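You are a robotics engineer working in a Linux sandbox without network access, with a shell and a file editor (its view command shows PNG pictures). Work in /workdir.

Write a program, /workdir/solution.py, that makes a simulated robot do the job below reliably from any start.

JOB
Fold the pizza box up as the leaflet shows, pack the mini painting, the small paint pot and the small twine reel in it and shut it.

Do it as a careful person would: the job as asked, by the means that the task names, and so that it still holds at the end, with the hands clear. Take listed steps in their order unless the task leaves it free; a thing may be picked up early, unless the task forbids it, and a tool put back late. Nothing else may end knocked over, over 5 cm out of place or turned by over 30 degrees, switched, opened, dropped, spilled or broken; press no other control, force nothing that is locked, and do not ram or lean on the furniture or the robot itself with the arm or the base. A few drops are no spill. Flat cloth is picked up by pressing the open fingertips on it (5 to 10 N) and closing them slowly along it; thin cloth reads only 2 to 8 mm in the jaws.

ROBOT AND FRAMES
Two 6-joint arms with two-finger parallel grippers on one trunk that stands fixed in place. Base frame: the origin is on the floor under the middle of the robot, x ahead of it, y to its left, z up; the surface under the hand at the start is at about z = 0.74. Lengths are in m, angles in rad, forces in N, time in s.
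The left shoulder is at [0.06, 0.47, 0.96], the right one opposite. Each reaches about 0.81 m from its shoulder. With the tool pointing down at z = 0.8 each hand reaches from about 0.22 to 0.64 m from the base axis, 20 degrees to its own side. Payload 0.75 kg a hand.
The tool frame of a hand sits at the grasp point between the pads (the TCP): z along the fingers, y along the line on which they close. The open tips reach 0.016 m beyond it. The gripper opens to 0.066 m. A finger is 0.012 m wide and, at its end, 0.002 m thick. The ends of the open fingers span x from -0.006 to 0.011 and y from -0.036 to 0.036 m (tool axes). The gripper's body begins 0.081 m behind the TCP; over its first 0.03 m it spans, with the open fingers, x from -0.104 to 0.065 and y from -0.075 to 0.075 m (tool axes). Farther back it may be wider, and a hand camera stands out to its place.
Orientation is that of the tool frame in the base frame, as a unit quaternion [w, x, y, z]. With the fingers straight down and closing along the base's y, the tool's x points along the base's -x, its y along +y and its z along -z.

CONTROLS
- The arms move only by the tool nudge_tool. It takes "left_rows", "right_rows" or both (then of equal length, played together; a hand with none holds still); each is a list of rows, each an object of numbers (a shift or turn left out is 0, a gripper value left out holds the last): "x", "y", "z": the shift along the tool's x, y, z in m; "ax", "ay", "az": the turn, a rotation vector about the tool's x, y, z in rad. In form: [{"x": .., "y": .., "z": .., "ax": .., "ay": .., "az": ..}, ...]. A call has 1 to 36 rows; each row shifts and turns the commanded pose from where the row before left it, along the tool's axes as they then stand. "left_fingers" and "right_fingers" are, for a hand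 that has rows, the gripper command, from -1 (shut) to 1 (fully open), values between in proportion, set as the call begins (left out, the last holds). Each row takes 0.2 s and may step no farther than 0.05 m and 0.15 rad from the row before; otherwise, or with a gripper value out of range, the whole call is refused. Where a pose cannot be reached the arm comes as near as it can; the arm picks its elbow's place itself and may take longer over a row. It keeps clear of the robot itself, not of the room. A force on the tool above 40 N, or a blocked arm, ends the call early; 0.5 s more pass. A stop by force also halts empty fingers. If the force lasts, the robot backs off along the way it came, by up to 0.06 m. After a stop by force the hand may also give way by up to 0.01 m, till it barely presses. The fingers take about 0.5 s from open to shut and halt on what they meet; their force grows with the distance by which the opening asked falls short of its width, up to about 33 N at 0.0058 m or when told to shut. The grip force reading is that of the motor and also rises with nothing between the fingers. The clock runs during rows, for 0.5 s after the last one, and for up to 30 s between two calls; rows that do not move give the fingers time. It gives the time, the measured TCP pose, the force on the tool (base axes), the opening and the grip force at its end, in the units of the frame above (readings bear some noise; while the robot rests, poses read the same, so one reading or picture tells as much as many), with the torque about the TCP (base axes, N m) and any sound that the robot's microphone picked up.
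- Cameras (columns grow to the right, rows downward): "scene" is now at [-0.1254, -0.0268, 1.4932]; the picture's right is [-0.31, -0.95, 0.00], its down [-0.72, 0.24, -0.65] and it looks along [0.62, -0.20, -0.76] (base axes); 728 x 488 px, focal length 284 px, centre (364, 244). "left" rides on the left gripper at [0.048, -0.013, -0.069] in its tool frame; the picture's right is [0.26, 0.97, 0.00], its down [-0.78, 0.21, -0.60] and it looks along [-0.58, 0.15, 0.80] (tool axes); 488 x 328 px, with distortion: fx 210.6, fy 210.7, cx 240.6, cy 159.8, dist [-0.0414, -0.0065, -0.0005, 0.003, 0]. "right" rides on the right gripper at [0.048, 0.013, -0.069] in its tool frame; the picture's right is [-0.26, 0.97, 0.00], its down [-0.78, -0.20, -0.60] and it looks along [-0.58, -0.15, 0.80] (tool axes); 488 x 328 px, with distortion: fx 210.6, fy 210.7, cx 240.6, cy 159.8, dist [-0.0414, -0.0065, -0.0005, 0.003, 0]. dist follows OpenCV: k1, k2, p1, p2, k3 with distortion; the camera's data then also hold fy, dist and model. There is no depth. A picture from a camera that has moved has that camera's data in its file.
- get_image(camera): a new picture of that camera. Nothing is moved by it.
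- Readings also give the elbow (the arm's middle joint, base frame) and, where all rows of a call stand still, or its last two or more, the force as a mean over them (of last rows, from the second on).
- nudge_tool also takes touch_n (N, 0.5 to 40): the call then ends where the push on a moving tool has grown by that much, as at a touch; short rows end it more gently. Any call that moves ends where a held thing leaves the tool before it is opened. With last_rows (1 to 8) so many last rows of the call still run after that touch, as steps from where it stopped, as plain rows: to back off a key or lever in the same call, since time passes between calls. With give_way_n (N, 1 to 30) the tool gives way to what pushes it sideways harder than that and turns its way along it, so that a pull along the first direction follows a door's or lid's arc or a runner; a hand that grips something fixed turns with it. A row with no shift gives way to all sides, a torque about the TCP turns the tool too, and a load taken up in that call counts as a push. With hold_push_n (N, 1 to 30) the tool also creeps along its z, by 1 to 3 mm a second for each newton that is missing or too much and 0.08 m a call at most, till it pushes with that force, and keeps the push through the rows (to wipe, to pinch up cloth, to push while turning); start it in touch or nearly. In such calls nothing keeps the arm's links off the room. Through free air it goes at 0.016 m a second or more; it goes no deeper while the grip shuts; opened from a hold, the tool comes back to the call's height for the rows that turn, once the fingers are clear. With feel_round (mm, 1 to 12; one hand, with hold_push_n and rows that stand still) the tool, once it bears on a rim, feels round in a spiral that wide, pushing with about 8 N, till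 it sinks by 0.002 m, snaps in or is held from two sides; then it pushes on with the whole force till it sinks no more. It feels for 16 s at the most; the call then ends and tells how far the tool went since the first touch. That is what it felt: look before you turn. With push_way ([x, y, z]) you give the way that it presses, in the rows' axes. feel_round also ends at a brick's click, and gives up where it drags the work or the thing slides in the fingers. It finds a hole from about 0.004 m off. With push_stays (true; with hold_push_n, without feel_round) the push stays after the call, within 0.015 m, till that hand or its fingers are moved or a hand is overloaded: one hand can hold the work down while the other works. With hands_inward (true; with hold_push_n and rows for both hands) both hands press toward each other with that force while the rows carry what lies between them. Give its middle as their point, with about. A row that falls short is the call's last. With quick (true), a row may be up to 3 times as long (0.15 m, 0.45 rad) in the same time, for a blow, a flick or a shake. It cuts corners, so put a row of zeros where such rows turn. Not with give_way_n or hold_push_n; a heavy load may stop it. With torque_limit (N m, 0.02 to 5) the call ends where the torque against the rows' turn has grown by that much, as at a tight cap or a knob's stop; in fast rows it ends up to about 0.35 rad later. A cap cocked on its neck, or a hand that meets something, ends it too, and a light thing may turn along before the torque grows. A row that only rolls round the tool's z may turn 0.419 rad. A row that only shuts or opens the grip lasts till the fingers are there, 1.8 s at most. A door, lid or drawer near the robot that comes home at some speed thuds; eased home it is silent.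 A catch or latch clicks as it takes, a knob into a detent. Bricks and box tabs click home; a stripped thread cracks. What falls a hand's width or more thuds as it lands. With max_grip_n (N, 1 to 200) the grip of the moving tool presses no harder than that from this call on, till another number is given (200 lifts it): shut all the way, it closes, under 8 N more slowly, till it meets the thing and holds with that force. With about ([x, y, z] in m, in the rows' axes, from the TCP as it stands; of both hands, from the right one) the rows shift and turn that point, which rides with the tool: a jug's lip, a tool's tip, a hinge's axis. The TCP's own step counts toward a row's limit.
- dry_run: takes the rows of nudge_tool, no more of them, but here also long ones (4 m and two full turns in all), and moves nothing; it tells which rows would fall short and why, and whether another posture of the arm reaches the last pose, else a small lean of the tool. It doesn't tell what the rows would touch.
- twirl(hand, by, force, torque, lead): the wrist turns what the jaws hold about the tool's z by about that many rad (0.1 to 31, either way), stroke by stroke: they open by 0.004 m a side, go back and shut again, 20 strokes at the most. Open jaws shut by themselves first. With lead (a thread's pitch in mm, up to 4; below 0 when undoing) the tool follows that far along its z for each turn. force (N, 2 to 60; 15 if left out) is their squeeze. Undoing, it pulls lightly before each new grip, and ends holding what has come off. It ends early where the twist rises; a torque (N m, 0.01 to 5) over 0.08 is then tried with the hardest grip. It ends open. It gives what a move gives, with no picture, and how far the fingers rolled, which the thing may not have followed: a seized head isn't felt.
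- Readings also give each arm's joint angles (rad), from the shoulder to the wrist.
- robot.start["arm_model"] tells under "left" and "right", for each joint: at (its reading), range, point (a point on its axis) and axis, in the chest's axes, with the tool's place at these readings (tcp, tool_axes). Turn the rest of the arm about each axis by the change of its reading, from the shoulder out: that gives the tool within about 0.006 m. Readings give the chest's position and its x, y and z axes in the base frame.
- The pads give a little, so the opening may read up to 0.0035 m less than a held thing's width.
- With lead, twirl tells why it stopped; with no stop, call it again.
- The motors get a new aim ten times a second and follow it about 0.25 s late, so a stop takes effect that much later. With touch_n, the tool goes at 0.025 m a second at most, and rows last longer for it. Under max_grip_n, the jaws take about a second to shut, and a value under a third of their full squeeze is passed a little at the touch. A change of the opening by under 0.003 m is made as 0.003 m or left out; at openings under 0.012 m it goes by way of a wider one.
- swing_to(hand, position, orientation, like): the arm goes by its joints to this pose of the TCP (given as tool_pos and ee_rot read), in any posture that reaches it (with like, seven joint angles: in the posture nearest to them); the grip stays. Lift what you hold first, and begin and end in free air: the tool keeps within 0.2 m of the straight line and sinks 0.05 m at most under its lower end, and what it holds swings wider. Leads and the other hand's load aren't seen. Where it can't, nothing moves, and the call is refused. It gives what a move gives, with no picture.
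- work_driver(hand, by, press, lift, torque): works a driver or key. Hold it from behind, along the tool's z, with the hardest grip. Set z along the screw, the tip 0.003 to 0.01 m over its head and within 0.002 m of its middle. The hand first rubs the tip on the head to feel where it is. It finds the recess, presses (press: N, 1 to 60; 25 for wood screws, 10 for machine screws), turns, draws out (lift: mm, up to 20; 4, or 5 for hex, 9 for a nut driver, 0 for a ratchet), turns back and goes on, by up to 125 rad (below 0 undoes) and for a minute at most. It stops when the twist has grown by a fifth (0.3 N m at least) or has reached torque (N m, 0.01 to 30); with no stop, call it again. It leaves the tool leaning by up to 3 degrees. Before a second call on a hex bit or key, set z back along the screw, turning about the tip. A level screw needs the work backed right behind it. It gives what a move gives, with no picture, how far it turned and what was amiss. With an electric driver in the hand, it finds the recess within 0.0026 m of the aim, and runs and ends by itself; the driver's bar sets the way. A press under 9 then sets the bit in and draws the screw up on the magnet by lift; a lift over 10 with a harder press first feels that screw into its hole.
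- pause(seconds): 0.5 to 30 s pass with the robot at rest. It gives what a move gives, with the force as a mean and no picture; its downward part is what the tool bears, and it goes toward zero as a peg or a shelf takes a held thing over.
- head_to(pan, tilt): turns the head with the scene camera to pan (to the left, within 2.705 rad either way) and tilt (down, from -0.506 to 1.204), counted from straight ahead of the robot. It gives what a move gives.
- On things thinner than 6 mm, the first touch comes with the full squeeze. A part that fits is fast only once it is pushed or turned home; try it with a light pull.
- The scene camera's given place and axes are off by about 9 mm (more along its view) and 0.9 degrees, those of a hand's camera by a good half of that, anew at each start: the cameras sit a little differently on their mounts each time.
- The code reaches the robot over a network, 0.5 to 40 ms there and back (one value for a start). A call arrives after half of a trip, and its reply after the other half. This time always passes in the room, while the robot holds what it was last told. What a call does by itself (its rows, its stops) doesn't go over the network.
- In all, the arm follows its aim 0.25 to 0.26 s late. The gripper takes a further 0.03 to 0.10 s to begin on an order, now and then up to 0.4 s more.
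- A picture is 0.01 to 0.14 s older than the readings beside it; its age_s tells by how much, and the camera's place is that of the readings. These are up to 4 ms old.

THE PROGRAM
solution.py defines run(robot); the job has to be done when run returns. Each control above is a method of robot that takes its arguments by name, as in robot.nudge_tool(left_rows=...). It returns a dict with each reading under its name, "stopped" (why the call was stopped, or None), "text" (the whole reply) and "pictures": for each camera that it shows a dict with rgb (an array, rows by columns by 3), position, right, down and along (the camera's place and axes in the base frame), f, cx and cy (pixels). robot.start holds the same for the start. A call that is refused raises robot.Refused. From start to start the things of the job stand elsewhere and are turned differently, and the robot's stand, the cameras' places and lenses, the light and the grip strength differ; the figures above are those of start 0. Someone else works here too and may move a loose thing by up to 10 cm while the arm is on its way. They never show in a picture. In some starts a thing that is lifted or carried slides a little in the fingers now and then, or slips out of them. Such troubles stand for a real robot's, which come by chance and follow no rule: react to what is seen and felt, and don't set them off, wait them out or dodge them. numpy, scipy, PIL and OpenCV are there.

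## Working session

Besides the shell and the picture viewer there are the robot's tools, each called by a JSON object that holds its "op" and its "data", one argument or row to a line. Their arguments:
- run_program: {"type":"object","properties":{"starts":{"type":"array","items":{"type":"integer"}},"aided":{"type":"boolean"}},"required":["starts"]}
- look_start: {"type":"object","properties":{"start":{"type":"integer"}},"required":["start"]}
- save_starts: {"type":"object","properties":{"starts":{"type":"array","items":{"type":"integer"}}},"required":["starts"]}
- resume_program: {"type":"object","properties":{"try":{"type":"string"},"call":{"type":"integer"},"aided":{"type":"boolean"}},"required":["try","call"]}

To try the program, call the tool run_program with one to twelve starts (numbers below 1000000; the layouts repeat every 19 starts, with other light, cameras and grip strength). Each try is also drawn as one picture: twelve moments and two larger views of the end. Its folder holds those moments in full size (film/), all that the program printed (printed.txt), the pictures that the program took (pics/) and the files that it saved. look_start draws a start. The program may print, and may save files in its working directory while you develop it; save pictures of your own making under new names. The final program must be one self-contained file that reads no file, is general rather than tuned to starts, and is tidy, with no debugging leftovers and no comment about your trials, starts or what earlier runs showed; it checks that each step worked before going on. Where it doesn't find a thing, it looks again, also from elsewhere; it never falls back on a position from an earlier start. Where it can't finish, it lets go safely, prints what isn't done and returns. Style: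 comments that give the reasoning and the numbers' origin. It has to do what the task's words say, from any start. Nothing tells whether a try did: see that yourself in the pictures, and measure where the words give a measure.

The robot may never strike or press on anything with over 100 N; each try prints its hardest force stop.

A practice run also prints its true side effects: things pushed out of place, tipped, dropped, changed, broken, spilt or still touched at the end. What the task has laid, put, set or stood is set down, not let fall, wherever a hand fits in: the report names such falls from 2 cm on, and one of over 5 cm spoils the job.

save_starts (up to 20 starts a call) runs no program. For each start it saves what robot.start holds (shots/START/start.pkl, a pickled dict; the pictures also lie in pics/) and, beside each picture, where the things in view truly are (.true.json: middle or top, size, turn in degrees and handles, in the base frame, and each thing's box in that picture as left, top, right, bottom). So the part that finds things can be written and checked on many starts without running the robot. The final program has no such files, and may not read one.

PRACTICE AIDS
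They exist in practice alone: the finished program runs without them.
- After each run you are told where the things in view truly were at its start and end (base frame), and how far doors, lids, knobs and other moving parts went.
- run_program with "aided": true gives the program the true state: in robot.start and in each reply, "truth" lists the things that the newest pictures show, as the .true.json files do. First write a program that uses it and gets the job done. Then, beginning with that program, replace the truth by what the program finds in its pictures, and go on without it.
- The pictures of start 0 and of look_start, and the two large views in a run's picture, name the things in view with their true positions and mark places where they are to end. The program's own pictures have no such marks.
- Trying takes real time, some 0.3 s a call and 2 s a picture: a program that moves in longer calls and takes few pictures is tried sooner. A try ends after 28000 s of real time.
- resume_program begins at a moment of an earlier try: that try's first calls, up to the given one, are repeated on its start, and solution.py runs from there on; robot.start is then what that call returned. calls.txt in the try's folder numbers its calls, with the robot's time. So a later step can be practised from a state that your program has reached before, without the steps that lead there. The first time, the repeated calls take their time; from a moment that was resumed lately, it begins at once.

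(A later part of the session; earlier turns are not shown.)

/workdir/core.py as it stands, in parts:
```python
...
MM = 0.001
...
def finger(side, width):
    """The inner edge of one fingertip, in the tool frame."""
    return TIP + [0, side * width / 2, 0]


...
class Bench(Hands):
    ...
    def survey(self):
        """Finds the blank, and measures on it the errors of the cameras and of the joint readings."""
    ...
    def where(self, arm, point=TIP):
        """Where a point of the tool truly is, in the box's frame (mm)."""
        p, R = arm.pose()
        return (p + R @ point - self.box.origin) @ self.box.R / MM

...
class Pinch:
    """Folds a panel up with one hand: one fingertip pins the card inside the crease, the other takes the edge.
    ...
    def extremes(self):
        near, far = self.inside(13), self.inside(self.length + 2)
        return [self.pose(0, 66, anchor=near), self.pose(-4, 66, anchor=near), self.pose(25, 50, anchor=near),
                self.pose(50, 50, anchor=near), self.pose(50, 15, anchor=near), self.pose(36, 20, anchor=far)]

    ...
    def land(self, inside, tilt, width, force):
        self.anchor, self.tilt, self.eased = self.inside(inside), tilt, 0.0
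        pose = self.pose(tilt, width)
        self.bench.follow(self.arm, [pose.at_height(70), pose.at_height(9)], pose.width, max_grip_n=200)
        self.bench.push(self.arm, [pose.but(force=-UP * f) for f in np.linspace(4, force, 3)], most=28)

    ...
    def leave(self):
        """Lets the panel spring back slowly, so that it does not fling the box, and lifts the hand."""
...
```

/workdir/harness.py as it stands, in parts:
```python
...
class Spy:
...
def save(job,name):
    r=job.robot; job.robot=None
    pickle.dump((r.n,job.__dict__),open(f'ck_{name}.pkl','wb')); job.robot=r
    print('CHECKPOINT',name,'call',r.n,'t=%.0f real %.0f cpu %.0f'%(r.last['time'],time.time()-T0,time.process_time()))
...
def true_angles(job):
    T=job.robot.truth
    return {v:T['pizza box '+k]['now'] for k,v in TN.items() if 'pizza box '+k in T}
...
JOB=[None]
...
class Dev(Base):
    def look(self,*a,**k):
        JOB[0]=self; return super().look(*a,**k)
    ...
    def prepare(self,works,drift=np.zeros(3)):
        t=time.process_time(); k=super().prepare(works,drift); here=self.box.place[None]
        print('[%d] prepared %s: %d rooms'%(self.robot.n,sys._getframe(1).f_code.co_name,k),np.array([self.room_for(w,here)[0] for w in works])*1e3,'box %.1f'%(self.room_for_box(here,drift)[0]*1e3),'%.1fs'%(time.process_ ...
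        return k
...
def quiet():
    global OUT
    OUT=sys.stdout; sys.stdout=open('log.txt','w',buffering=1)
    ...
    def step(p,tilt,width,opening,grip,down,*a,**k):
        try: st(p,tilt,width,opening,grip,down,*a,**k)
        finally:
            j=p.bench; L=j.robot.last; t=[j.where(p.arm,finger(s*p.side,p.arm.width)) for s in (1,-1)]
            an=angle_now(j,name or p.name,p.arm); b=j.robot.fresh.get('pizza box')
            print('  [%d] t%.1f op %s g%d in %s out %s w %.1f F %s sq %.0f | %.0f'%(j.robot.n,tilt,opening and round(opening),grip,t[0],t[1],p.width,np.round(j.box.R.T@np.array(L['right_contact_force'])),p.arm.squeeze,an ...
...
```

```bash
cd /workdir && for r in 055 056 057 058 059 060; do echo == $r; cut -c1-140 runs/${r}_start12/printed.txt | head -40; done; grep -n "def wing" -A42 old/ops.py
```

```text
== 055
[ 384.  -121.    -1.7]
CHECKPOINT over call 482
down [array([  69.4, -251.4,    3.2]), array([ 135.4, -251.5,    0.6])] w 66.0 [-7. -2. 31.] 0.3 fW=0 [-0.1  0.9 -0.1]
catch [array([  69.8, -251.2,    3. ]), array([ 128. , -251.3,    0.9])] w 58.3 [ 1. -2. 22.] 4.8 fW=0 [-0.1  0.4  0.1]
0 [array([  69.8, -251.1,    3.2]), array([ 127.5, -251.2,    3.5])] w 57.7 [ 9.  1. 20.] 12.8 fW=4 [-0.1  0.9 -0. ]
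4 [array([  69.7, -251.4,    3.5]), array([ 126.8, -251.5,    7.5])] w 57.3 [12.  1. 18.] 15.7 fW=9 [-0.   0.8 -0.1]
8 [array([  68.8, -251. ,    3.5]), array([ 125.3, -251.2,   11.2])] w 57.0 [13.  2. 17.] 14.3 fW=14 [ 0.   0.8 -0.1]
12 [array([  69. , -251.2,    3.5]), array([ 119.5, -251.3,   13.4])] w 51.5 [10.  3. 18.] 0.2 fW=0 [-0.   0.5 -0.1]
16 [array([  68.5, -251.2,    3.6]), array([ 112.5, -251.4,   15.4])] w 45.6 [12.  3. 15.] 0.0 fW=0 [-0.   0.3 -0.2]
22 [array([  68.2, -251.1,    3.7]), array([ 105.5, -251.2,   18.2])] w 40.0 [ 9.  5. 17.] 0.0 fW=0 [-0.1  0.3 -0.2]
rest [array([  67.8, -250.2,    7.8]), array([ 133.8, -250.4,    7.5])] w 66.0 [-0. -0. -6.] 0.0 fW=0 [ 0.1 -0.2 -0. ]
down [array([  70.2, -250.5,    3.8]), array([ 133.6, -250.9,    0.4])] w 63.5 [-14.  -2.  32.] 0.1 fW=0 [-0.2 -0.7 -0.1]
catch [array([  74.1, -250.6,    3.2]), array([ 127.6, -250.8,    0.8])] w 53.6 [ 4.  2. 25.] 5.0 fW=0 [-0.1  1.  -0.1]
0 [array([  68.6, -251. ,    3.4]), array([ 121.6, -251.3,    3.3])] w 53.0 [14.  2. 19.] 19.1 fW=4 [ 0.1  0.7 -0.1]
4 [array([  66.9, -251.2,    3.4]), array([ 119.5, -251.6,    6.4])] w 52.7 [13.  2. 19.] 17.6 fW=8 [ 0.   0.7 -0.1]
8 [array([  64.9, -251.5,    3.4]), array([ 117. , -251.8,    9.5])] w 52.4 [15.  2. 20.] 17.2 fW=13 [ 0.   0.7 -0.2]
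12 [array([  63.4, -251.5,    3.2]), array([ 114.7, -251.9,   12.8])] w 52.1 [15.  2. 21.] 15.9 fW=18 [ 0.   0.6 -0.2]
16 [array([  63.4, -251.5,    3.5]), array([ 113.2, -251.8,   16.6])] w 51.5 [15.  3. 24.] 14.2 fW=24 [-0.1  0.7 -0.2]
22 [array([  65. , -251.6,    3.5]), array([ 105.9, -251.8,   18.7])] w 43.7 [ 9.  3. 24.] 0.0 fW=6 [-0.   0.4 -0.2]
rest [array([  69.3, -250.6,    9.9]), array([ 135. , -250.1,    9.8])] w 65.7 [ 1.  0. -6.] 0.2 fW=6 [ 0.1 -0.2 -0. ]
== 056
[(np.float64(0.0004961450549613722), 1), (np.float64(-0.007659506549269501), -1)]
down [[70.1, -250.7, 3.1], [133.9, -251.0, 0.3]] w 63.9 [-8. -2. 38.] 0.0  [ -1.  32.   8.   5. -19.  -9.]
catch [[71.1, -250.8, 3.0], [129.9, -251.0, 0.5]] w 58.9 [ 2.  0. 25.] 3.2  [  3.  14.  20.   5. -22.  -4.]
18 [[64.7, -251.8, 3.4], [110.9, -252.2, 16.7]] w 48.0 [10.  2. 21.] 0.1 fW=8 [ 8. 20. 34. -0.  0. -6.]
rest [[70.0, -250.5, 9.3], [135.7, -250.3, 9.4]] w 65.7 [ 2.  1. -4.] 0.0 fW=8 [ -0. -31. -11.   1.   3.   4.]
[ 379. -120.   -2.]
[(np.float64(0.16503307185037636), 1), (np.float64(0.1699505656566241), -1)]
down [[-138.1, -250.7, 0.1], [-72.4, -250.5, 2.8]] w 65.7 [-1.  2. 20.] 0.0  [-4. 20. 12. -2.  3.  4.]
catch [[-129.7, -251.0, 0.5], [-73.0, -250.4, 2.8]] w 56.7 [-4. -0. 20.] 4.9  [-6. 19.  5.  1.  3.  7.]
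   [501] STOPPED stopped in row 5 (right hand): the force on the tool passed its limit at 48 N (the readings are from after the stop); the c
rest [[-131.9, -250.5, 7.6], [-66.0, -249.8, 11.0]] w 66.0 [ 5.  2. -7.] 0.0 nW=4 [-13.  -6. -24.  69.  59. -70.]
[ 387. -122.   -3.]
[(np.float64(0.3213471089061202), 1), (np.float64(0.0160211510111834), -1)]
down [[-1.8, -310.4, 3.8], [-1.9, -376.0, 0.4]] w 65.7 [-1.  1. 32.] 0.0  [ 1. 27.  7. -4. -5. -4.]
catch [[-1.6, -319.2, 3.1], [-1.7, -375.9, 0.5]] w 56.7 [-2. -5. 27.] 5.4  [26. 25.  5.  9. -2. 11.]
18 [[-3.9, -311.3, 3.6], [-3.9, -350.4, 15.6]] w 40.9 [-9. -8. 24.] 0.1 P=1 [ 32.  25. -12.   1. -12.   6.]
rest [[-3.9, -309.0, 8.1], [-3.8, -375.0, 8.1]] w 66.0 [ 3.  0. -6.] 0.1 P=1 [ -4. -24.  -4.   3.  -3.  -2.]
[ 390. -108.   -4.]
CHECKPOINT one call 524
== 057
down [[69.5, -251.0, 3.2], [133.4, -251.5, 0.4]] w 63.9 [-8. -2. 34.] 0.0  [  2.  30.   8.  -2. -18.  -6.]
catch [[71.4, -251.1, 3.1], [129.4, -251.4, 1.0]] w 58.0 [ 3.  0. 21.] 9.1  [  6.  16.  12.  -1. -10.   1.]
squeeze [[72.0, -251.1, 3.3], [129.0, -251.5, 0.9]] w 57.0 [-1. -1. 23.] 18.8  [ 8. 34.  6.  1. 10. -5.]
6 [[70.3, -251.1, 3.5], [126.5, -251.4, 9.0]] w 56.4 [13.  3. 18.] 17.6 fW=12 [11. 15. 27. -6.  4.  5.]
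12 [[69.8, -251.6, 3.5], [114.0, -251.7, 11.8]] w 45.0 [ 9.  2. 20.] 0.1 fW=1 [ 7. 17. 23. -4.  1.  3.]
17 [[67.5, -252.1, 3.5], [109.8, -252.3, 15.6]] w 44.0 [14.  3. 19.] 0.1 fW=1 [  9.  19.  28. -10.  13.  12.]
rest [[71.0, -250.9, 7.3], [136.7, -250.9, 7.1]] w 65.7 [-1. -1. -6.] 0.1 fW=1 [ -4. -36. -11.   6.   3.  -5.]
[ 381. -121.   -2.]
down [[-135.9, -250.3, -0.1], [-71.1, -250.5, 2.8]] w 64.8 [ 0.  2. 23.] 0.0  [-3. 20. 12.  0.  7. -4.]
catch [[-128.9, -251.5, 0.5], [-73.1, -250.8, 2.9]] w 55.8 [-0.  0. 16.] 2.6  [-7. 21.  2. 10.  6.  0.]
squeeze [[-128.2, -251.6, 0.6], [-77.8, -251.5, 2.9]] w 50.5 [-3.  1. 18.] 14.2  [-11.   8.   5.   3. -10.  -3.]
6 [[-127.3, -251.7, 7.9], [-79.6, -251.5, 2.6]] w 48.0 [-16.  -3.  28.] 15.6 nW=11 [-16.  18. -18.  -1.  -9.  -5.]
   [509] STOPPED stopped in row 5 (right hand): the force on the tool passed its limit at 40 N (the readings are from after the stop); the c
rest [[-136.2, -250.1, 9.7], [-70.2, -250.1, 11.2]] w 66.0 [ 4.  2. -6.] 0.0 nW=1 [ 4. -9. -6.  3. 24. -1.]
[ 386. -120.   -1.]
down [[-0.6, -308.4, 3.9], [-0.6, -374.0, 0.5]] w 65.7 [ 3.  1. 29.] 0.1  [-3. 25. 13. -3. -9. -5.]
catch [[-0.3, -318.0, 3.0], [-0.3, -373.8, 0.5]] w 55.8 [ 1. -5. 31.] 7.3  [21. 24. 11.  9. -4.  9.]
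squeeze [[-0.6, -321.5, 3.2], [-0.6, -369.2, 0.9]] w 47.7 [ 2. -5. 15.] 14.0  [ 20.  13.  12.   8.  -4. -11.]
6 [[-0.4, -321.7, 3.2], [-0.4, -368.6, 7.9]] w 47.1 [-4. -9. 19.] 12.1 P=11 [40. 13.  0.  1.  6. 19.]
12 [[-0.5, -321.9, 3.4], [-0.5, -367.7, 13.1]] w 46.8 [-5. -9. 24.] 10.7 P=18 [38. 23. -2. 11. -3. 12.]
17 [[-0.3, -321.8, 3.4], [-0.3, -366.4, 16.7]] w 46.5 [ -7. -11.  28.] 9.3 P=24 [ 41.  22.  -2.   7. -11.  20.]
rest [[-1.7, -317.0, 7.4], [-1.5, -383.0, 7.1]] w 66.0 [ 7.  1. -6.] 0.2 P=6 [ -3. -28.  -2.  -4.   9.   5.]
[ 386. -120.   -2.]
CHECKPOINT one call 536
== 058
down [[80.0, -250.9, 3.7], [134.8, -251.0, 0.6]] w 54.9 [-4. -2. 25.] 0.0 
catch [[82.9, -251.2, 3.4], [128.1, -251.2, 0.9]] w 45.3 [13.  1. 14.] 11.1 
6 [[78.7, -251.3, 3.4], [123.6, -251.5, 7.4]] w 45.0 [11.  0. 18.] 12.5 fW=10
13 [[77.3, -251.5, 3.5], [120.9, -251.6, 12.7]] w 44.6 [12.  2. 17.] 11.8 fW=16
20 [[77.9, -251.5, 3.6], [110.6, -251.3, 14.4]] w 34.4 [ 6.  2. 17.] 0.0 fW=1
27 [[78.2, -251.4, 3.9], [108.7, -251.7, 19.1]] w 34.1 [ 2.  1. 17.] 0.1 fW=1
rest [[82.5, -251.3, 7.4], [148.5, -251.1, 7.0]] w 66.0 [-1. -0. -5.] 0.1 fW=1
[ 381. -121.   -1.]
down [[-136.0, -251.8, -0.0], [-80.6, -251.8, 3.1]] w 55.5 [ 0.  2. 26.] 0.2 
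catch [[-130.2, -251.9, 0.2], [-84.0, -252.0, 2.7]] w 46.2 [-10.  -0.  21.] 12.4 
6 [[-127.9, -252.3, 6.7], [-85.3, -252.1, 2.7]] w 42.8 [-9. -1. 15.] 11.5 nW=10
13 [[-126.4, -252.3, 11.9], [-84.9, -252.2, 2.9]] w 42.5 [-17.  -3.  27.] 13.4 nW=17
20 [[-122.0, -252.0, 16.6], [-82.1, -252.0, 3.0]] w 42.2 [-17.  -2.  30.] 11.8 nW=24
27 [[-119.3, -251.8, 21.2], [-82.0, -251.8, 3.2]] w 41.5 [-18.  -4.  34.] 12.7 nW=32
rest [[-149.7, -252.0, 11.3], [-83.7, -251.7, 11.4]] w 66.0 [ 4.  2. -6.] 0.1 nW=10
[ 387. -123.   -1.]
down [[-0.1, -319.9, 4.1], [-0.2, -375.3, 0.6]] w 55.5 [ 0.  1. 28.] 0.1 
catch [[-0.5, -325.1, 3.2], [-0.5, -361.3, 0.9]] w 36.3 [-0. -6. 17.] 1.6 
6 [[-0.4, -325.2, 3.6], [-0.4, -359.7, 7.1]] w 34.7 [-3. -7. 20.] 0.0 P=0
13 [[-0.2, -325.4, 3.5], [-0.2, -358.7, 11.0]] w 34.1 [-5. -8. 22.] 0.2 P=0
20 [[0.3, -325.3, 3.7], [0.4, -357.0, 14.7]] w 33.5 [-10.  -8.  28.] 0.1 P=0
27 [[0.3, -325.1, 3.8], [0.6, -354.7, 18.1]] w 32.9 [-11. -10.  30.] 0.0 P=0
rest [[-1.6, -326.5, 7.2], [-1.8, -392.5, 7.0]] w 66.0 [ 5.  0. -6.] 0.1 P=0
[ 385. -116.   -1.]
CHECKPOINT one call 546
== 059
down [[68.3, -251.4, 4.8], [131.3, -251.7, 0.4]] w 63.2 [-9. -2. 36.] 0.0 
catch [[79.8, -251.4, 3.7], [130.9, -251.6, 0.8]] w 51.2 [ 2. -1. 20.] 2.8 
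squeeze [[83.0, -251.7, 3.4], [128.3, -251.7, 0.9]] w 45.3 [ 3.  0. 20.] 15.4 
6 [[76.5, -252.1, 3.4], [121.3, -252.3, 7.4]] w 45.0 [14.  1. 18.] 13.8 fW=10
13 [[74.7, -252.6, 3.5], [118.1, -252.8, 12.5]] w 44.3 [13.  2. 18.] 15.1 fW=17
20 [[74.2, -252.6, 3.7], [115.8, -252.7, 17.8]] w 44.0 [12.  2. 20.] 13.7 fW=25
rest [[79.8, -251.5, 7.9], [145.5, -251.4, 7.7]] w 65.7 [-0.  0. -5.] 0.1 fW=6
[ 378. -121.   -2.]
down [[-132.8, -250.6, 0.0], [-68.2, -250.5, 5.2]] w 64.8 [-2.  2. 34.] 0.1 
   [505] STOPPED stopped in row 2 (right hand): the force on the tool passed its limit at 42 N (the readings are from after the stop); the c
rest [[-130.9, -248.9, 11.3], [-65.2, -248.7, 12.3]] w 65.7 [-1. -0. -6.] 0.1 nW=0
[ 378. -121.   -2.]
down [[0.8, -307.2, 5.5], [0.7, -372.4, 0.3]] w 65.4 [-2.  1. 34.] 0.0 
catch [[0.6, -320.3, 4.6], [0.6, -372.2, 0.5]] w 52.1 [-1. -7. 29.] 3.0 
squeeze [[-0.6, -327.4, 2.9], [-0.6, -365.5, 0.6]] w 38.1 [ 0. -6. 16.] 0.1 
6 [[-1.4, -321.0, 3.1], [-1.5, -358.0, 6.9]] w 37.2 [-6. -9. 24.] 0.0 P=0
13 [[-1.3, -321.0, 3.3], [-1.3, -357.0, 11.4]] w 36.9 [-10.  -8.  28.] 0.2 P=0
20 [[-0.9, -321.0, 3.4], [-0.8, -355.3, 15.3]] w 36.3 [-11. -10.  32.] 0.0 P=0
rest [[0.1, -319.7, 7.1], [0.3, -385.4, 7.3]] w 65.7 [ 6.  1. -5.] 0.0 P=0
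[ 382. -109.   -3.]
CHECKPOINT one call 532
== 060
   down [[66.2, -251.0, 3.7], [130.3, -251.5, 0.5]] w 64.2 [-7. -2. 28.] 0.0 trim 0 
   t-3 [[70.2, -251.2, 3.3], [129.7, -251.6, 0.7]] w 59.5 [-3. -2. 23.] 7.5 trim 0 
   t6 [[65.7, -251.6, 3.2], [123.5, -251.9, 7.9]] w 58.0 [12.  2. 22.] 15.2 trim 0 fW=11
   t19 [[66.8, -252.4, 3.4], [100.6, -252.2, 13.6]] w 35.3 [ 4.  2. 22.] 0.0 trim 0 fW=9
fW rest 8.9 [ 379. -121.   -2.]
   down [[63.2, -249.0, 3.0], [129.2, -248.8, 2.3]] w 66.0 [ 0.  1. 28.] 0.5 trim 0 
   t-1 [[63.1, -248.8, 3.0], [126.5, -248.6, 1.7]] w 63.5 [-6. -1. 27.] 9.0 trim 0 
fW rest 9.9 [ 378. -121.   -2.]
   down [[64.2, -251.2, 3.2], [130.2, -251.3, 2.2]] w 66.0 [ 0. -0. 29.] 0.2 trim 0 
   t-1 [[64.3, -251.1, 3.1], [124.4, -251.2, 1.5]] w 60.1 [-8. -3. 28.] 8.6 trim 0 
   t6 [[61.2, -251.4, 3.4], [119.9, -251.5, 8.7]] w 58.9 [15.  3. 19.] 16.4 trim 0 fW=20
   t19 [[64.9, -254.2, 4.0], [100.4, -254.1, 15.1]] w 37.2 [ 7.  0. 18.] 12.3 trim 0 fW=26
   t34 [[62.0, -254.1, 4.2], [93.0, -254.6, 24.3]] w 36.9 [ 6. -6. 23.] 11.6 trim 0 fW=41
   t50 [[61.9, -253.5, 4.1], [86.8, -253.8, 31.7]] w 37.2 [ 3. -3. 33.] 13.0 trim 2 fW=56
fW rest 21.7 [ 363. -118.   -4.]
   down [[63.8, -249.2, 2.9], [127.3, -248.9, 2.3]] w 63.5 [-0.  0. 32.] 2.2 trim 1 
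   t-1 [[63.8, -249.2, 3.0], [121.1, -248.9, 1.4]] w 57.3 [-0.  0. 29.] 9.2 trim 0 
   t6 [[65.3, -249.6, 3.4], [110.8, -249.7, 7.5]] w 45.6 [12.  2. 18.] 7.5 trim 0 fW=35
   t19 [[63.7, -250.5, 3.6], [95.8, -250.8, 14.0]] w 33.8 [10.  3. 18.] 9.2 trim 0 fW=54
   t34 [[63.4, -249.0, 4.7], [92.5, -249.8, 23.7]] w 34.7 [ 9. -3. 23.] 11.2 trim 0 fW=54
   t50 [[63.1, -248.7, 5.0], [85.9, -249.3, 30.8]] w 34.4 [ 6. -1. 34.] 12.6 trim 4 fW=70
fW rest 35.1 [ 346. -116.   -6.]
   down [[56.8, -248.9, 2.9], [122.8, -249.0, 2.9]] w 66.0 [-3. -1. 29.] 0.3 trim 0 
   t0 [[56.6, -248.8, 3.2], [115.8, -248.8, 3.2]] w 59.2 [-0. -0. 18.] 4.9 trim 0 
   t0 [[56.6, -248.7, 3.3], [107.1, -248.6, 3.3]] w 50.5 [ 4.  1. 18.] 5.4 trim 0 
   t0 [[56.4, -248.7, 3.1], [101.4, -248.5, 3.3]] w 45.0 [ 4.  2. 18.] 5.7 trim 0 
   t16 [[56.6, -248.5, 3.3], [91.2, -248.5, 13.2]] w 36.0 [ 2.  4. 16.] 1.4 trim 0 
   t32 [[56.8, -247.7, 3.8], [83.7, -248.3, 19.9]] w 31.3 [ 1. -2. 22.] 0.1 trim 0 
   t48 [[57.0, -247.3, 3.9], [74.9, -247.4, 22.8]] w 26.0 [ 2. -0. 32.] 0.0 trim 1 
   t50 [[56.9, -247.4, 4.2], [67.7, -247.4, 16.5]] w 16.4 [ 3. -2. 29.] 0.0 trim 0 
   t50 [[56.8, -247.3, 4.1], [67.6, -247.3, 16.4]] w 16.4 [ 3. -1. 32.] 0.0 trim 2 
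fW rest 80.3 [ 346. -116.   -6.]
   down [[44.9, -249.9, 3.0], [110.9, -249.9, 3.3]] w 66.0 [-2. -1. 23.] 1.1 trim 0 
   t0 [[44.8, -249.6, 3.1], [100.0, -249.7, 3.4]] w 55.2 [ 2.  1. 16.] 0.0 trim 0 
   t16 [[44.9, -249.5, 3.7], [86.6, -250.1, 15.8]] w 43.4 [ 5.  5. 12.] 0.0 trim 0 
   t32 [[45.2, -248.9, 4.1], [75.7, -249.5, 22.7]] w 35.7 [ 5. -2. 18.] 0.0 trim 0 
   t36 [[45.5, -248.6, 4.1], [67.7, -248.8, 19.6]] w 27.0 [ 6. -1. 22.] 0.1 trim 0 
   t36 [[45.2, -248.8, 4.3], [63.0, -248.9, 16.7]] w 21.7 [ 2. -2. 29.] 0.1 trim 0 
   t36 [[45.2, -248.8, 4.4], [62.3, -249.0, 16.3]] w 20.8 [ 7. -3. 28.] 0.2 trim 0 fW=152
   t26 [[43.0, -248.7, 3.5], [61.5, -248.3, 12.3]] w 20.5 [ 4. -4. 16.] 0.1 trim 0 fW=157
```

```bash
cd /workdir && cat > solution.py <<'EOF'
import sys; sys.path.insert(0,'/workdir')
from harness import *
def lift3(self,inside,G,inward,rate,down=26):
    width = inside + self.length
    self.land(inside, -3.6, width + 4.5, down)
    inner, outer = (self.bench.where(self.arm, finger(s * self.side, self.arm.width)) for s in (1, -1))
    tilt = np.degrees((outer[2] - inner[2]) / self.width) + 0.45
    self.step(tilt, self.width, None, 200, down, rows=2)
    self.step(tilt, width, width - 8, 9, down, 2, rows=3); w=[self.width-self.length]
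    self.anchor[:2] = self.bench.where(self.arm, finger(self.side, self.arm.width + 4 * MM))[:2]
    self.step(tilt, self.width-1, self.width - 6, G, down, inward, rows=2); w.append(self.width-self.length); sq=self.arm.squeeze
    try: self.step(24, self.width-1, None, G, down, inward, rate)
    finally: self.note='d %s sq %.0f %.0f'%(np.round(w+[self.width-self.length],1),sq,self.arm.squeeze)
def run(robot):
    quiet(); j=Dev(Spy(robot)); JOB[0]=j; j.survey(); save(j,'cal')
    k=int(abs(j.box.place[1])*1e4)
    SETS=[(9,14,4,1.0),(18,14,4,1.0),(9,18,6,1.0),(18,18,6,1.0)]
    for name in ('far wing','flap','far side','near side','near wing'):
      for attempt in range(3):
        if j.box[name]>3: break
        p=SETS[k%4]; k+=1
        pinches = [Pinch(j, name, side) for side in (1, -1)]
        try: pinch = pinches[j.prepare([[(j.right, q.extremes())] for q in pinches], -0.015 * pinches[0].out)]; pinch.note=''
        except Stuck as e: print('RES',name,e); break
        with contextlib.suppress(Stopped): lift3(pinch,*p)
        pinch.leave(); j.look(j.right, [{name: a} for a in range(0, 30, 3)])
        print('RES',p,name,pinch.side,pinch.note,'rest %.1f'%true_angles(j)[name])
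EOF
```

```text
(no output)
```

{"op": "run_program", "data": {
  "starts": [3,4,10,13],
  "aided": true
}}

```text
start 3: the program ran to its end; ended at 277 s after 175 calls; force stops 2, the hardest at 40 N; side effects: none; picture: runs/075_start3/film.png
truly, at the start (base frame, m): pizza box middle [0.418, -0.153, 0.741], turned -171.0 degrees; mini painting middle [0.332, 0.159, 0.752], turned 97.0 degrees; pizza box inside top [0.418, -0.154, 0.743], turned -171.0 degrees; small paint pot middle [0.421, 0.169, 0.754], turned 97.0 degrees; small twine reel middle [0.499, 0.178, 0.754], turned 97.0 degrees; pizza box right front ear middle [0.285, -0.05, 0.741], turned to -0.0 degrees (shut 90.0, open 0.0); pizza box right side middle [0.304, -0.171, 0.741], turned to 0.0 degrees (shut 90.0, open 0.0); pizza box front wall middle [0.399, -0.033, 0.741], turned to -0.0 degrees (shut 90.0, open 0.0); pizza box wall top middle [0.395, -0.006, 0.741], turned to -0.0 degrees (shut 90.0, open 0.0); pizza box inner wall middle [0.391, 0.02, 0.741], turned to 0.0 degrees (shut 90.0, open 0.0); pizza box left front ear middle [0.513, -0.014, 0.741], turned to -0.0 degrees (shut 90.0, open 0.0); pizza box left side middle [0.532, -0.135, 0.741], turned to 0.0 degrees (shut 90.0, open 0.0); pizza box right back ear middle [0.322, -0.289, 0.741], turned to 0.0 degrees (shut 90.0, open 0.0); pizza box back wall middle [0.437, -0.272, 0.741], turned to -0.0 degrees (shut 90.0, open 0.0); pizza box left back ear middle [0.551, -0.254, 0.741], turned to 0.0 degrees (shut 90.0, open 0.0); kit tray middle [0.411, 0.168, 0.745], turned 97.0 degrees
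truly, at the end (base frame, m): pizza box middle [0.392, -0.23, 0.742], turned -167.0 degrees; mini painting middle [0.332, 0.159, 0.752], turned 97.0 degrees; pizza box inside top [0.392, -0.232, 0.743], turned -167.0 degrees; small paint pot middle [0.421, 0.169, 0.754], turned 97.0 degrees; small twine reel middle [0.499, 0.178, 0.754], turned 97.0 degrees; pizza box right lid wing middle [0.345, -0.488, 0.744], turned to 7.7 degrees (shut 90.0, open 0.0); pizza box lid middle [0.447, -0.46, 0.741], turned to 0.0 degrees (shut 90.0, open 0.0); pizza box right back ear middle [0.308, -0.374, 0.745], turned to 0.6 degrees (shut 90.0, open 0.0); pizza box lid flap middle [0.473, -0.567, 0.746], turned to 12.6 degrees (shut 90.0, open 0.0); pizza box back wall middle [0.42, -0.347, 0.742], turned to -0.0 degrees (shut 90.0, open 0.0); pizza box left lid wing middle [0.55, -0.438, 0.744], turned to 8.8 degrees (shut 90.0, open 0.0); pizza box right side middle [0.28, -0.257, 0.745], turned to 8.8 degrees (shut 90.0, open 0.0); pizza box left back ear middle [0.532, -0.32, 0.746], turned to 0.2 degrees (shut 90.0, open 0.0); pizza box left side middle [0.504, -0.203, 0.745], turned to 9.4 degrees (shut 90.0, open 0.0); pizza box right front ear middle [0.251, -0.138, 0.745], turned to 0.2 degrees (shut 90.0, open 0.0); pizza box front wall middle [0.364, -0.113, 0.742], turned to 0.2 degrees (shut 90.0, open 0.0)
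truly, parts that move: pizza box right front ear turns from 90 (shut) to 0 (open) degrees: -0 at the start, -0 to 0.2 on the way, 0.2 at the end; pizza box right side turns from 90 (shut) to 0 (open) degrees: 0 at the start, 0 to 29.6 on the way, 8.8 at the end; pizza box front wall turns from 90 (shut) to 0 (open) degrees: -0 at the start, -0 to 0.2 on the way, 0.2 at the end; pizza box wall top turns from 90 (shut) to 0 (open) degrees: -0 at the start, -0 to -0 on the way, 0 at the end; pizza box inner wall turns from 90 (shut) to 0 (open) degrees: 0 at the start, 0 to 0 on the way, 0 at the end; pizza box left front ear turns from 90 (shut) to 0 (open) degrees: -0 at the start, -0 to 0.2 on the way, 0.2 at the end; pizza box left side turns from 90 (shut) to 0 (open) degrees: 0 at the start, 0 to 30.4 on the way, 9.4 at the end; pizza box right back ear turns from 90 (shut) to 0 (open) degrees: 0 at the start, 0 to 0.7 on the way, 0.6 at the end

start 4: the program ran to its end; ended at 349 s after 218 calls; force stops 0; side effects: none; picture: runs/075_start4/film.png
truly, at the start (base frame, m): pizza box middle [0.349, -0.105, 0.741], turned -168.0 degrees; mini painting middle [0.441, 0.211, 0.752], turned -85.0 degrees; pizza box inside top [0.349, -0.107, 0.743], turned -168.0 degrees; small paint pot middle [0.351, 0.203, 0.754], turned -85.0 degrees; small twine reel middle [0.273, 0.196, 0.754], turned -85.0 degrees; pizza box front wall middle [0.325, 0.013, 0.741], turned to -0.0 degrees (shut 90.0, open 0.0); pizza box right front ear middle [0.211, -0.009, 0.741], turned to -0.0 degrees (shut 90.0, open 0.0); pizza box right side middle [0.236, -0.129, 0.741], turned to 0.0 degrees (shut 90.0, open 0.0); pizza box wall top middle [0.319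, 0.04, 0.741], turned to -0.0 degrees (shut 90.0, open 0.0); pizza box inner wall middle [0.314, 0.066, 0.741], turned to 0.0 degrees (shut 90.0, open 0.0); kit tray middle [0.361, 0.204, 0.745], turned -85.0 degrees; pizza box left front ear middle [0.437, 0.038, 0.741], turned to -0.0 degrees (shut 90.0, open 0.0); pizza box left side middle [0.462, -0.082, 0.741], turned to 0.0 degrees (shut 90.0, open 0.0); pizza box back wall middle [0.373, -0.223, 0.741], turned to -0.0 degrees (shut 90.0, open 0.0); pizza box right back ear middle [0.26, -0.246, 0.741], turned to 0.0 degrees (shut 90.0, open 0.0); pizza box left back ear middle [0.486, -0.199, 0.741], turned to 0.0 degrees (shut 90.0, open 0.0)
truly, at the end (base frame, m): pizza box middle [0.408, -0.197, 0.741], turned -165.0 degrees; mini painting middle [0.441, 0.211, 0.752], turned -85.0 degrees; pizza box inside top [0.409, -0.198, 0.743], turned -165.0 degrees; small paint pot middle [0.351, 0.203, 0.754], turned -85.0 degrees; small twine reel middle [0.273, 0.196, 0.754], turned -85.0 degrees; pizza box right lid wing middle [0.366, -0.455, 0.742], turned to 0.0 degrees (shut 90.0, open 0.0); pizza box lid middle [0.468, -0.425, 0.741], turned to 0.0 degrees (shut 90.0, open 0.0); pizza box right back ear middle [0.327, -0.342, 0.745], turned to 0.4 degrees (shut 90.0, open 0.0); pizza box lid flap middle [0.495, -0.532, 0.746], turned to 13.7 degrees (shut 90.0, open 0.0); pizza box back wall middle [0.439, -0.314, 0.741], turned to -0.0 degrees (shut 90.0, open 0.0); pizza box left lid wing middle [0.571, -0.402, 0.745], turned to 9.7 degrees (shut 90.0, open 0.0); pizza box right side middle [0.297, -0.226, 0.745], turned to 9.1 degrees (shut 90.0, open 0.0); pizza box left back ear middle [0.55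, -0.284, 0.745], turned to 0.3 degrees (shut 90.0, open 0.0); pizza box left side middle [0.52, -0.168, 0.745], turned to 8.4 degrees (shut 90.0, open 0.0); yellow t-shirt middle [0.515, 0.455, 0.762], its own corners (two of the hem, then the upper outer ends) [[0.566, 0.478, 0.743], [0.511, 0.449, 0.742], [0.483, 0.517, 0.741], [0.559, 0.34, 0.741]], the middle of its top edge [0.47, 0.42, 0.742], 22% lying open; pizza box right front ear middle [0.266, -0.107, 0.745], turned to 0.2 degrees (shut 90.0, open 0.0)
truly, parts that move: pizza box front wall turns from 90 (shut) to 0 (open) degrees: -0 at the start, -0 to 0.3 on the way, 0.1 at the end; pizza box right front ear turns from 90 (shut) to 0 (open) degrees: -0 at the start, -0 to 0.2 on the way, 0.2 at the end; pizza box right side turns from 90 (shut) to 0 (open) degrees: 0 at the start, 0 to 30.3 on the way, 9.1 at the end; pizza box wall top turns from 90 (shut) to 0 (open) degrees: -0 at the start, -0 to -0 on the way, 0 at the end; pizza box inner wall turns from 90 (shut) to 0 (open) degrees: 0 at the start, 0 to 0 on the way, 0 at the end; pizza box left front ear turns from 90 (shut) to 0 (open) degrees: -0 at the start, -0 to 0.3 on the way, 0.2 at the end; pizza box left side turns from 90 (shut) to 0 (open) degrees: 0 at the start, 0 to 28.9 on the way, 8.4 at the end; pizza box back wall turns from 90 (shut) to 0 (open) degrees: -0 at the start, -0.1 to 0.1 on the way, -0 at the end

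start 10: the program ran to its end; ended at 297 s after 185 calls; force stops 2, the hardest at 40 N; side effects: none; picture: runs/075_start10/film.png
truly, at the start (base frame, m): pizza box middle [0.386, -0.138, 0.741], turned 179.0 degrees; mini painting middle [0.401, 0.235, 0.752], turned 72.0 degrees; pizza box inside top [0.386, -0.139, 0.743], turned 179.0 degrees; small paint pot middle [0.487, 0.207, 0.754], turned 72.0 degrees; small twine reel middle [0.561, 0.183, 0.754], turned 72.0 degrees; pizza box right side middle [0.27, -0.135, 0.741], turned to 0.0 degrees (shut 90.0, open 0.0); pizza box front wall middle [0.388, -0.017, 0.741], turned to -0.0 degrees (shut 90.0, open 0.0); pizza box right front ear middle [0.272, -0.013, 0.741], turned to -0.0 degrees (shut 90.0, open 0.0); kit tray middle [0.477, 0.21, 0.745], turned 72.0 degrees; pizza box wall top middle [0.388, 0.01, 0.741], turned to -0.0 degrees (shut 90.0, open 0.0); pizza box inner wall middle [0.389, 0.037, 0.741], turned to 0.0 degrees (shut 90.0, open 0.0); pizza box left side middle [0.501, -0.14, 0.741], turned to 0.0 degrees (shut 90.0, open 0.0); pizza box back wall middle [0.383, -0.258, 0.741], turned to -0.0 degrees (shut 90.0, open 0.0); pizza box right back ear middle [0.268, -0.256, 0.741], turned to 0.0 degrees (shut 90.0, open 0.0); pizza box left front ear middle [0.503, -0.017, 0.741], turned to -0.0 degrees (shut 90.0, open 0.0); pizza box left back ear middle [0.499, -0.26, 0.741], turned to 0.0 degrees (shut 90.0, open 0.0)
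truly, at the end (base frame, m): pizza box middle [0.424, -0.068, 0.742], turned -179.0 degrees; mini painting middle [0.401, 0.235, 0.752], turned 72.0 degrees; pizza box inside top [0.424, -0.07, 0.743], turned -179.0 degrees; small paint pot middle [0.487, 0.207, 0.754], turned 72.0 degrees; small twine reel middle [0.561, 0.183, 0.754], turned 72.0 degrees; pizza box right lid wing middle [0.324, -0.31, 0.745], turned to 11.5 degrees (shut 90.0, open 0.0); pizza box lid middle [0.429, -0.305, 0.741], turned to 0.0 degrees (shut 90.0, open 0.0); pizza box right back ear middle [0.311, -0.191, 0.745], turned to 0.2 degrees (shut 90.0, open 0.0); pizza box lid flap middle [0.431, -0.415, 0.745], turned to 8.8 degrees (shut 90.0, open 0.0); pizza box back wall middle [0.427, -0.189, 0.742], turned to -0.0 degrees (shut 90.0, open 0.0); pizza box left lid wing middle [0.534, -0.306, 0.746], turned to 14.3 degrees (shut 90.0, open 0.0); pizza box right side middle [0.309, -0.071, 0.745], turned to 7.6 degrees (shut 90.0, open 0.0); pizza box left back ear middle [0.542, -0.186, 0.743], turned to 0.1 degrees (shut 90.0, open 0.0); pizza box left side middle [0.54, -0.066, 0.743], turned to 3.7 degrees (shut 90.0, open 0.0); pizza box right front ear middle [0.307, 0.052, 0.745], turned to 0.2 degrees (shut 90.0, open 0.0); box leaflet middle [0.689, -0.167, 0.873], turned -92.0 degrees
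truly, parts that move: pizza box right side turns from 90 (shut) to 0 (open) degrees: 0 at the start, 0 to 26.9 on the way, 7.6 at the end; pizza box front wall turns from 90 (shut) to 0 (open) degrees: -0 at the start, -0 to 0.3 on the way, 0.1 at the end; pizza box right front ear turns from 90 (shut) to 0 (open) degrees: -0 at the start, -0 to 0.2 on the way, 0.2 at the end; pizza box wall top turns from 90 (shut) to 0 (open) degrees: -0 at the start, -0 to -0 on the way, 0 at the end; pizza box inner wall turns from 90 (shut) to 0 (open) degrees: 0 at the start, 0 to 0 on the way, 0 at the end; pizza box left side turns from 90 (shut) to 0 (open) degrees: 0 at the start, -0.1 to 3.7 on the way, 3.7 at the end; pizza box back wall turns from 90 (shut) to 0 (open) degrees: -0 at the start, -0.1 to 0.1 on the way, -0 at the end; pizza box right back ear turns from 90 (shut) to 0 (open) degrees: 0 at the start, 0 to 0.2 on the way, 0.2 at the end

start 13: the program ran to its end; ended at 269 s after 161 calls; force stops 0; side effects: none; picture: runs/075_start13/film.png
truly, at the start (base frame, m): pizza box middle [0.385, -0.135, 0.741], turned 176.0 degrees; mini painting middle [0.361, 0.185, 0.752], turned 99.0 degrees; pizza box inside top [0.385, -0.137, 0.743], turned 176.0 degrees; small paint pot middle [0.45, 0.2, 0.754], turned 99.0 degrees; small twine reel middle [0.527, 0.213, 0.754], turned 99.0 degrees; pizza box right side middle [0.27, -0.127, 0.741], turned to 0.0 degrees (shut 90.0, open 0.0); pizza box front wall middle [0.393, -0.014, 0.741], turned to -0.0 degrees (shut 90.0, open 0.0); pizza box right front ear middle [0.278, -0.005, 0.741], turned to -0.0 degrees (shut 90.0, open 0.0); pizza box right back ear middle [0.262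, -0.247, 0.741], turned to 0.0 degrees (shut 90.0, open 0.0); pizza box back wall middle [0.377, -0.255, 0.741], turned to -0.0 degrees (shut 90.0, open 0.0); kit tray middle [0.44, 0.198, 0.745], turned 99.0 degrees; pizza box wall top middle [0.395, 0.013, 0.741], turned to -0.0 degrees (shut 90.0, open 0.0); pizza box left side middle [0.501, -0.143, 0.741], turned to 0.0 degrees (shut 90.0, open 0.0); pizza box inner wall middle [0.397, 0.04, 0.741], turned to 0.0 degrees (shut 90.0, open 0.0); pizza box left front ear middle [0.509, -0.02, 0.741], turned to -0.0 degrees (shut 90.0, open 0.0); pizza box left back ear middle [0.493, -0.262, 0.741], turned to 0.0 degrees (shut 90.0, open 0.0)
truly, at the end (base frame, m): pizza box middle [0.405, -0.079, 0.742], turned 176.0 degrees; mini painting middle [0.361, 0.187, 0.752], turned 99.0 degrees; pizza box inside top [0.405, -0.081, 0.743], turned 176.0 degrees; small paint pot middle [0.45, 0.201, 0.754], turned 99.0 degrees; small twine reel middle [0.527, 0.213, 0.754], turned 99.0 degrees; pizza box right lid wing middle [0.283, -0.311, 0.744], turned to 7.3 degrees (shut 90.0, open 0.0); pizza box lid middle [0.389, -0.315, 0.741], turned to 0.0 degrees (shut 90.0, open 0.0); pizza box right back ear middle [0.282, -0.191, 0.746], turned to 0.3 degrees (shut 90.0, open 0.0); pizza box lid flap middle [0.381, -0.425, 0.745], turned to 10.7 degrees (shut 90.0, open 0.0); pizza box back wall middle [0.397, -0.2, 0.742], turned to -0.0 degrees (shut 90.0, open 0.0); pizza box left lid wing middle [0.494, -0.325, 0.742], turned to 2.4 degrees (shut 90.0, open 0.0); pizza box right side middle [0.29, -0.071, 0.746], turned to 9.6 degrees (shut 90.0, open 0.0); pizza box left back ear middle [0.511, -0.207, 0.745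], turned to 0.1 degrees (shut 90.0, open 0.0); pizza box left side middle [0.52, -0.087, 0.745], turned to 8.9 degrees (shut 90.0, open 0.0); yellow t-shirt middle [0.515, 0.455, 0.762], its own corners (two of the hem, then the upper outer ends) [[0.566, 0.478, 0.743], [0.511, 0.449, 0.742], [0.483, 0.517, 0.741], [0.559, 0.34, 0.741]], the middle of its top edge [0.47, 0.42, 0.742], 22% lying open; pizza box right front ear middle [0.298, 0.051, 0.746], turned to 0.0 degrees (shut 90.0, open 0.0)
truly, parts that move: pizza box right side turns from 90 (shut) to 0 (open) degrees: 0 at the start, 0 to 31.2 on the way, 9.6 at the end; pizza box front wall turns from 90 (shut) to 0 (open) degrees: -0 at the start, -0 to 0.4 on the way, 0.1 at the end; pizza box right front ear turns from 90 (shut) to 0 (open) degrees: -0 at the start, -0 to -0 on the way, 0 at the end; pizza box right back ear turns from 90 (shut) to 0 (open) degrees: 0 at the start, 0 to 0.3 on the way, 0.3 at the end; pizza box back wall turns from 90 (shut) to 0 (open) degrees: -0 at the start, -0.1 to 0.1 on the way, -0 at the end; pizza box wall top turns from 90 (shut) to 0 (open) degrees: -0 at the start, -0 to -0 on the way, 0 at the end; pizza box left side turns from 90 (shut) to 0 (open) degrees: 0 at the start, 0 to 29.6 on the way, 8.9 at the end; pizza box inner wall turns from 90 (shut) to 0 (open) degrees: 0 at the start, 0 to 0 on the way, 0 at the end
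```

```bash
cd /workdir && grep -h RES runs/075*/log.txt | sort; grep -h STOPPED runs/075*/log.txt | cut -c1-110
```

```text
RES (18, 14, 4, 1.0) far wing 1 d [16.8 16.8 11. ] sq 13 0 rest 2.3
RES (18, 14, 4, 1.0) far wing 1 d [19.6 19.4 16. ] sq 12 5 rest 14.3
RES (18, 14, 4, 1.0) flap 1 d [17.6 17.6 14.1] sq 12 4 rest 13.7
RES (18, 14, 4, 1.0) near side -1 d [13.9 10.1  8.1] sq 9 1 rest 9.6
RES (18, 14, 4, 1.0) near side 1 d [10.7  7.1  5.3] sq 7 2 rest 8.8
RES (18, 14, 4, 1.0) near side 1 d [11.7  9.   7.1] sq 7 1 rest 9.1
RES (18, 14, 4, 1.0) near wing -1 d [13.3 13.1 10.3] sq 12 7 rest 11.5
RES (18, 18, 6, 1.0) far side 1 d [16.4 12.8  8.1] sq 9 0 rest 3.3
RES (18, 18, 6, 1.0) flap 1 d [14.2 13.4 10.6] sq 13 6 rest 12.7
RES (18, 18, 6, 1.0) flap 1 d [19.  15.2 10.5] sq 8 0 rest 10.7
RES (18, 18, 6, 1.0) near side -1 d [10.5  5.2  1.8] sq 2 0 rest 1.3
RES (18, 18, 6, 1.0) near wing 1 d [10.5  4.8  2.6] sq 1 0 rest 0.2
RES (9, 14, 4, 1.0) far side -1 d [7.1 6.7 4.7] sq 13 9 rest 8.9
RES (9, 14, 4, 1.0) far side 1 d [7.4 7.1 5.3] sq 13 9 rest 9.4
RES (9, 14, 4, 1.0) far wing -1 d [9.4 9.4 7.1] sq 13 9 rest 9.7
RES (9, 14, 4, 1.0) near side 1 d [ 3.3 -1.6 -5.4] sq 3 0 rest 0.2
RES (9, 14, 4, 1.0) near side 1 d [5.1 1.3 0.2] sq 6 2 rest 7.6
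RES (9, 14, 4, 1.0) near wing 1 d [ 1.4 -5.  -6.9] sq 0 0 rest 0.0
RES (9, 18, 6, 1.0) far side 1 d [10.1  7.5  5.2] sq 10 2 rest 8.3
RES (9, 18, 6, 1.0) far wing -1 d [6.8 6.4 5. ] sq 14 11 rest 8.8
RES (9, 18, 6, 1.0) flap 1 d [ 6.7  6.4 -0.8] sq 17 0 rest 0.5
RES (9, 18, 6, 1.0) flap 1 d [5.2 1.7 0.4] sq 8 4 rest 8.7
RES (9, 18, 6, 1.0) near wing -1 d [ 4.9  0.8 -0.2] sq 7 4 rest 7.3
RES (9, 18, 6, 1.0) near wing 1 d [ 1.8 -4.3 -6.2] sq 0 0 rest 0.0
RES (9, 18, 6, 1.0) near wing 1 d [6.1 4.3 2.1] sq 10 6 rest 7.7
   [44] STOPPED stopped in row 3 (right hand): the force on the tool passed its limit at 40 N (the readings ar
   [157] STOPPED stopped in row 4 (right hand): the force on the tool passed its limit at 40 N (the readings a
   [104] STOPPED stopped in row 6 (right hand): the force on the tool passed its limit at 40 N (the readings a
   [114] STOPPED stopped in row 8 (right hand): the force on the tool passed its limit at 40 N (the readings a
```

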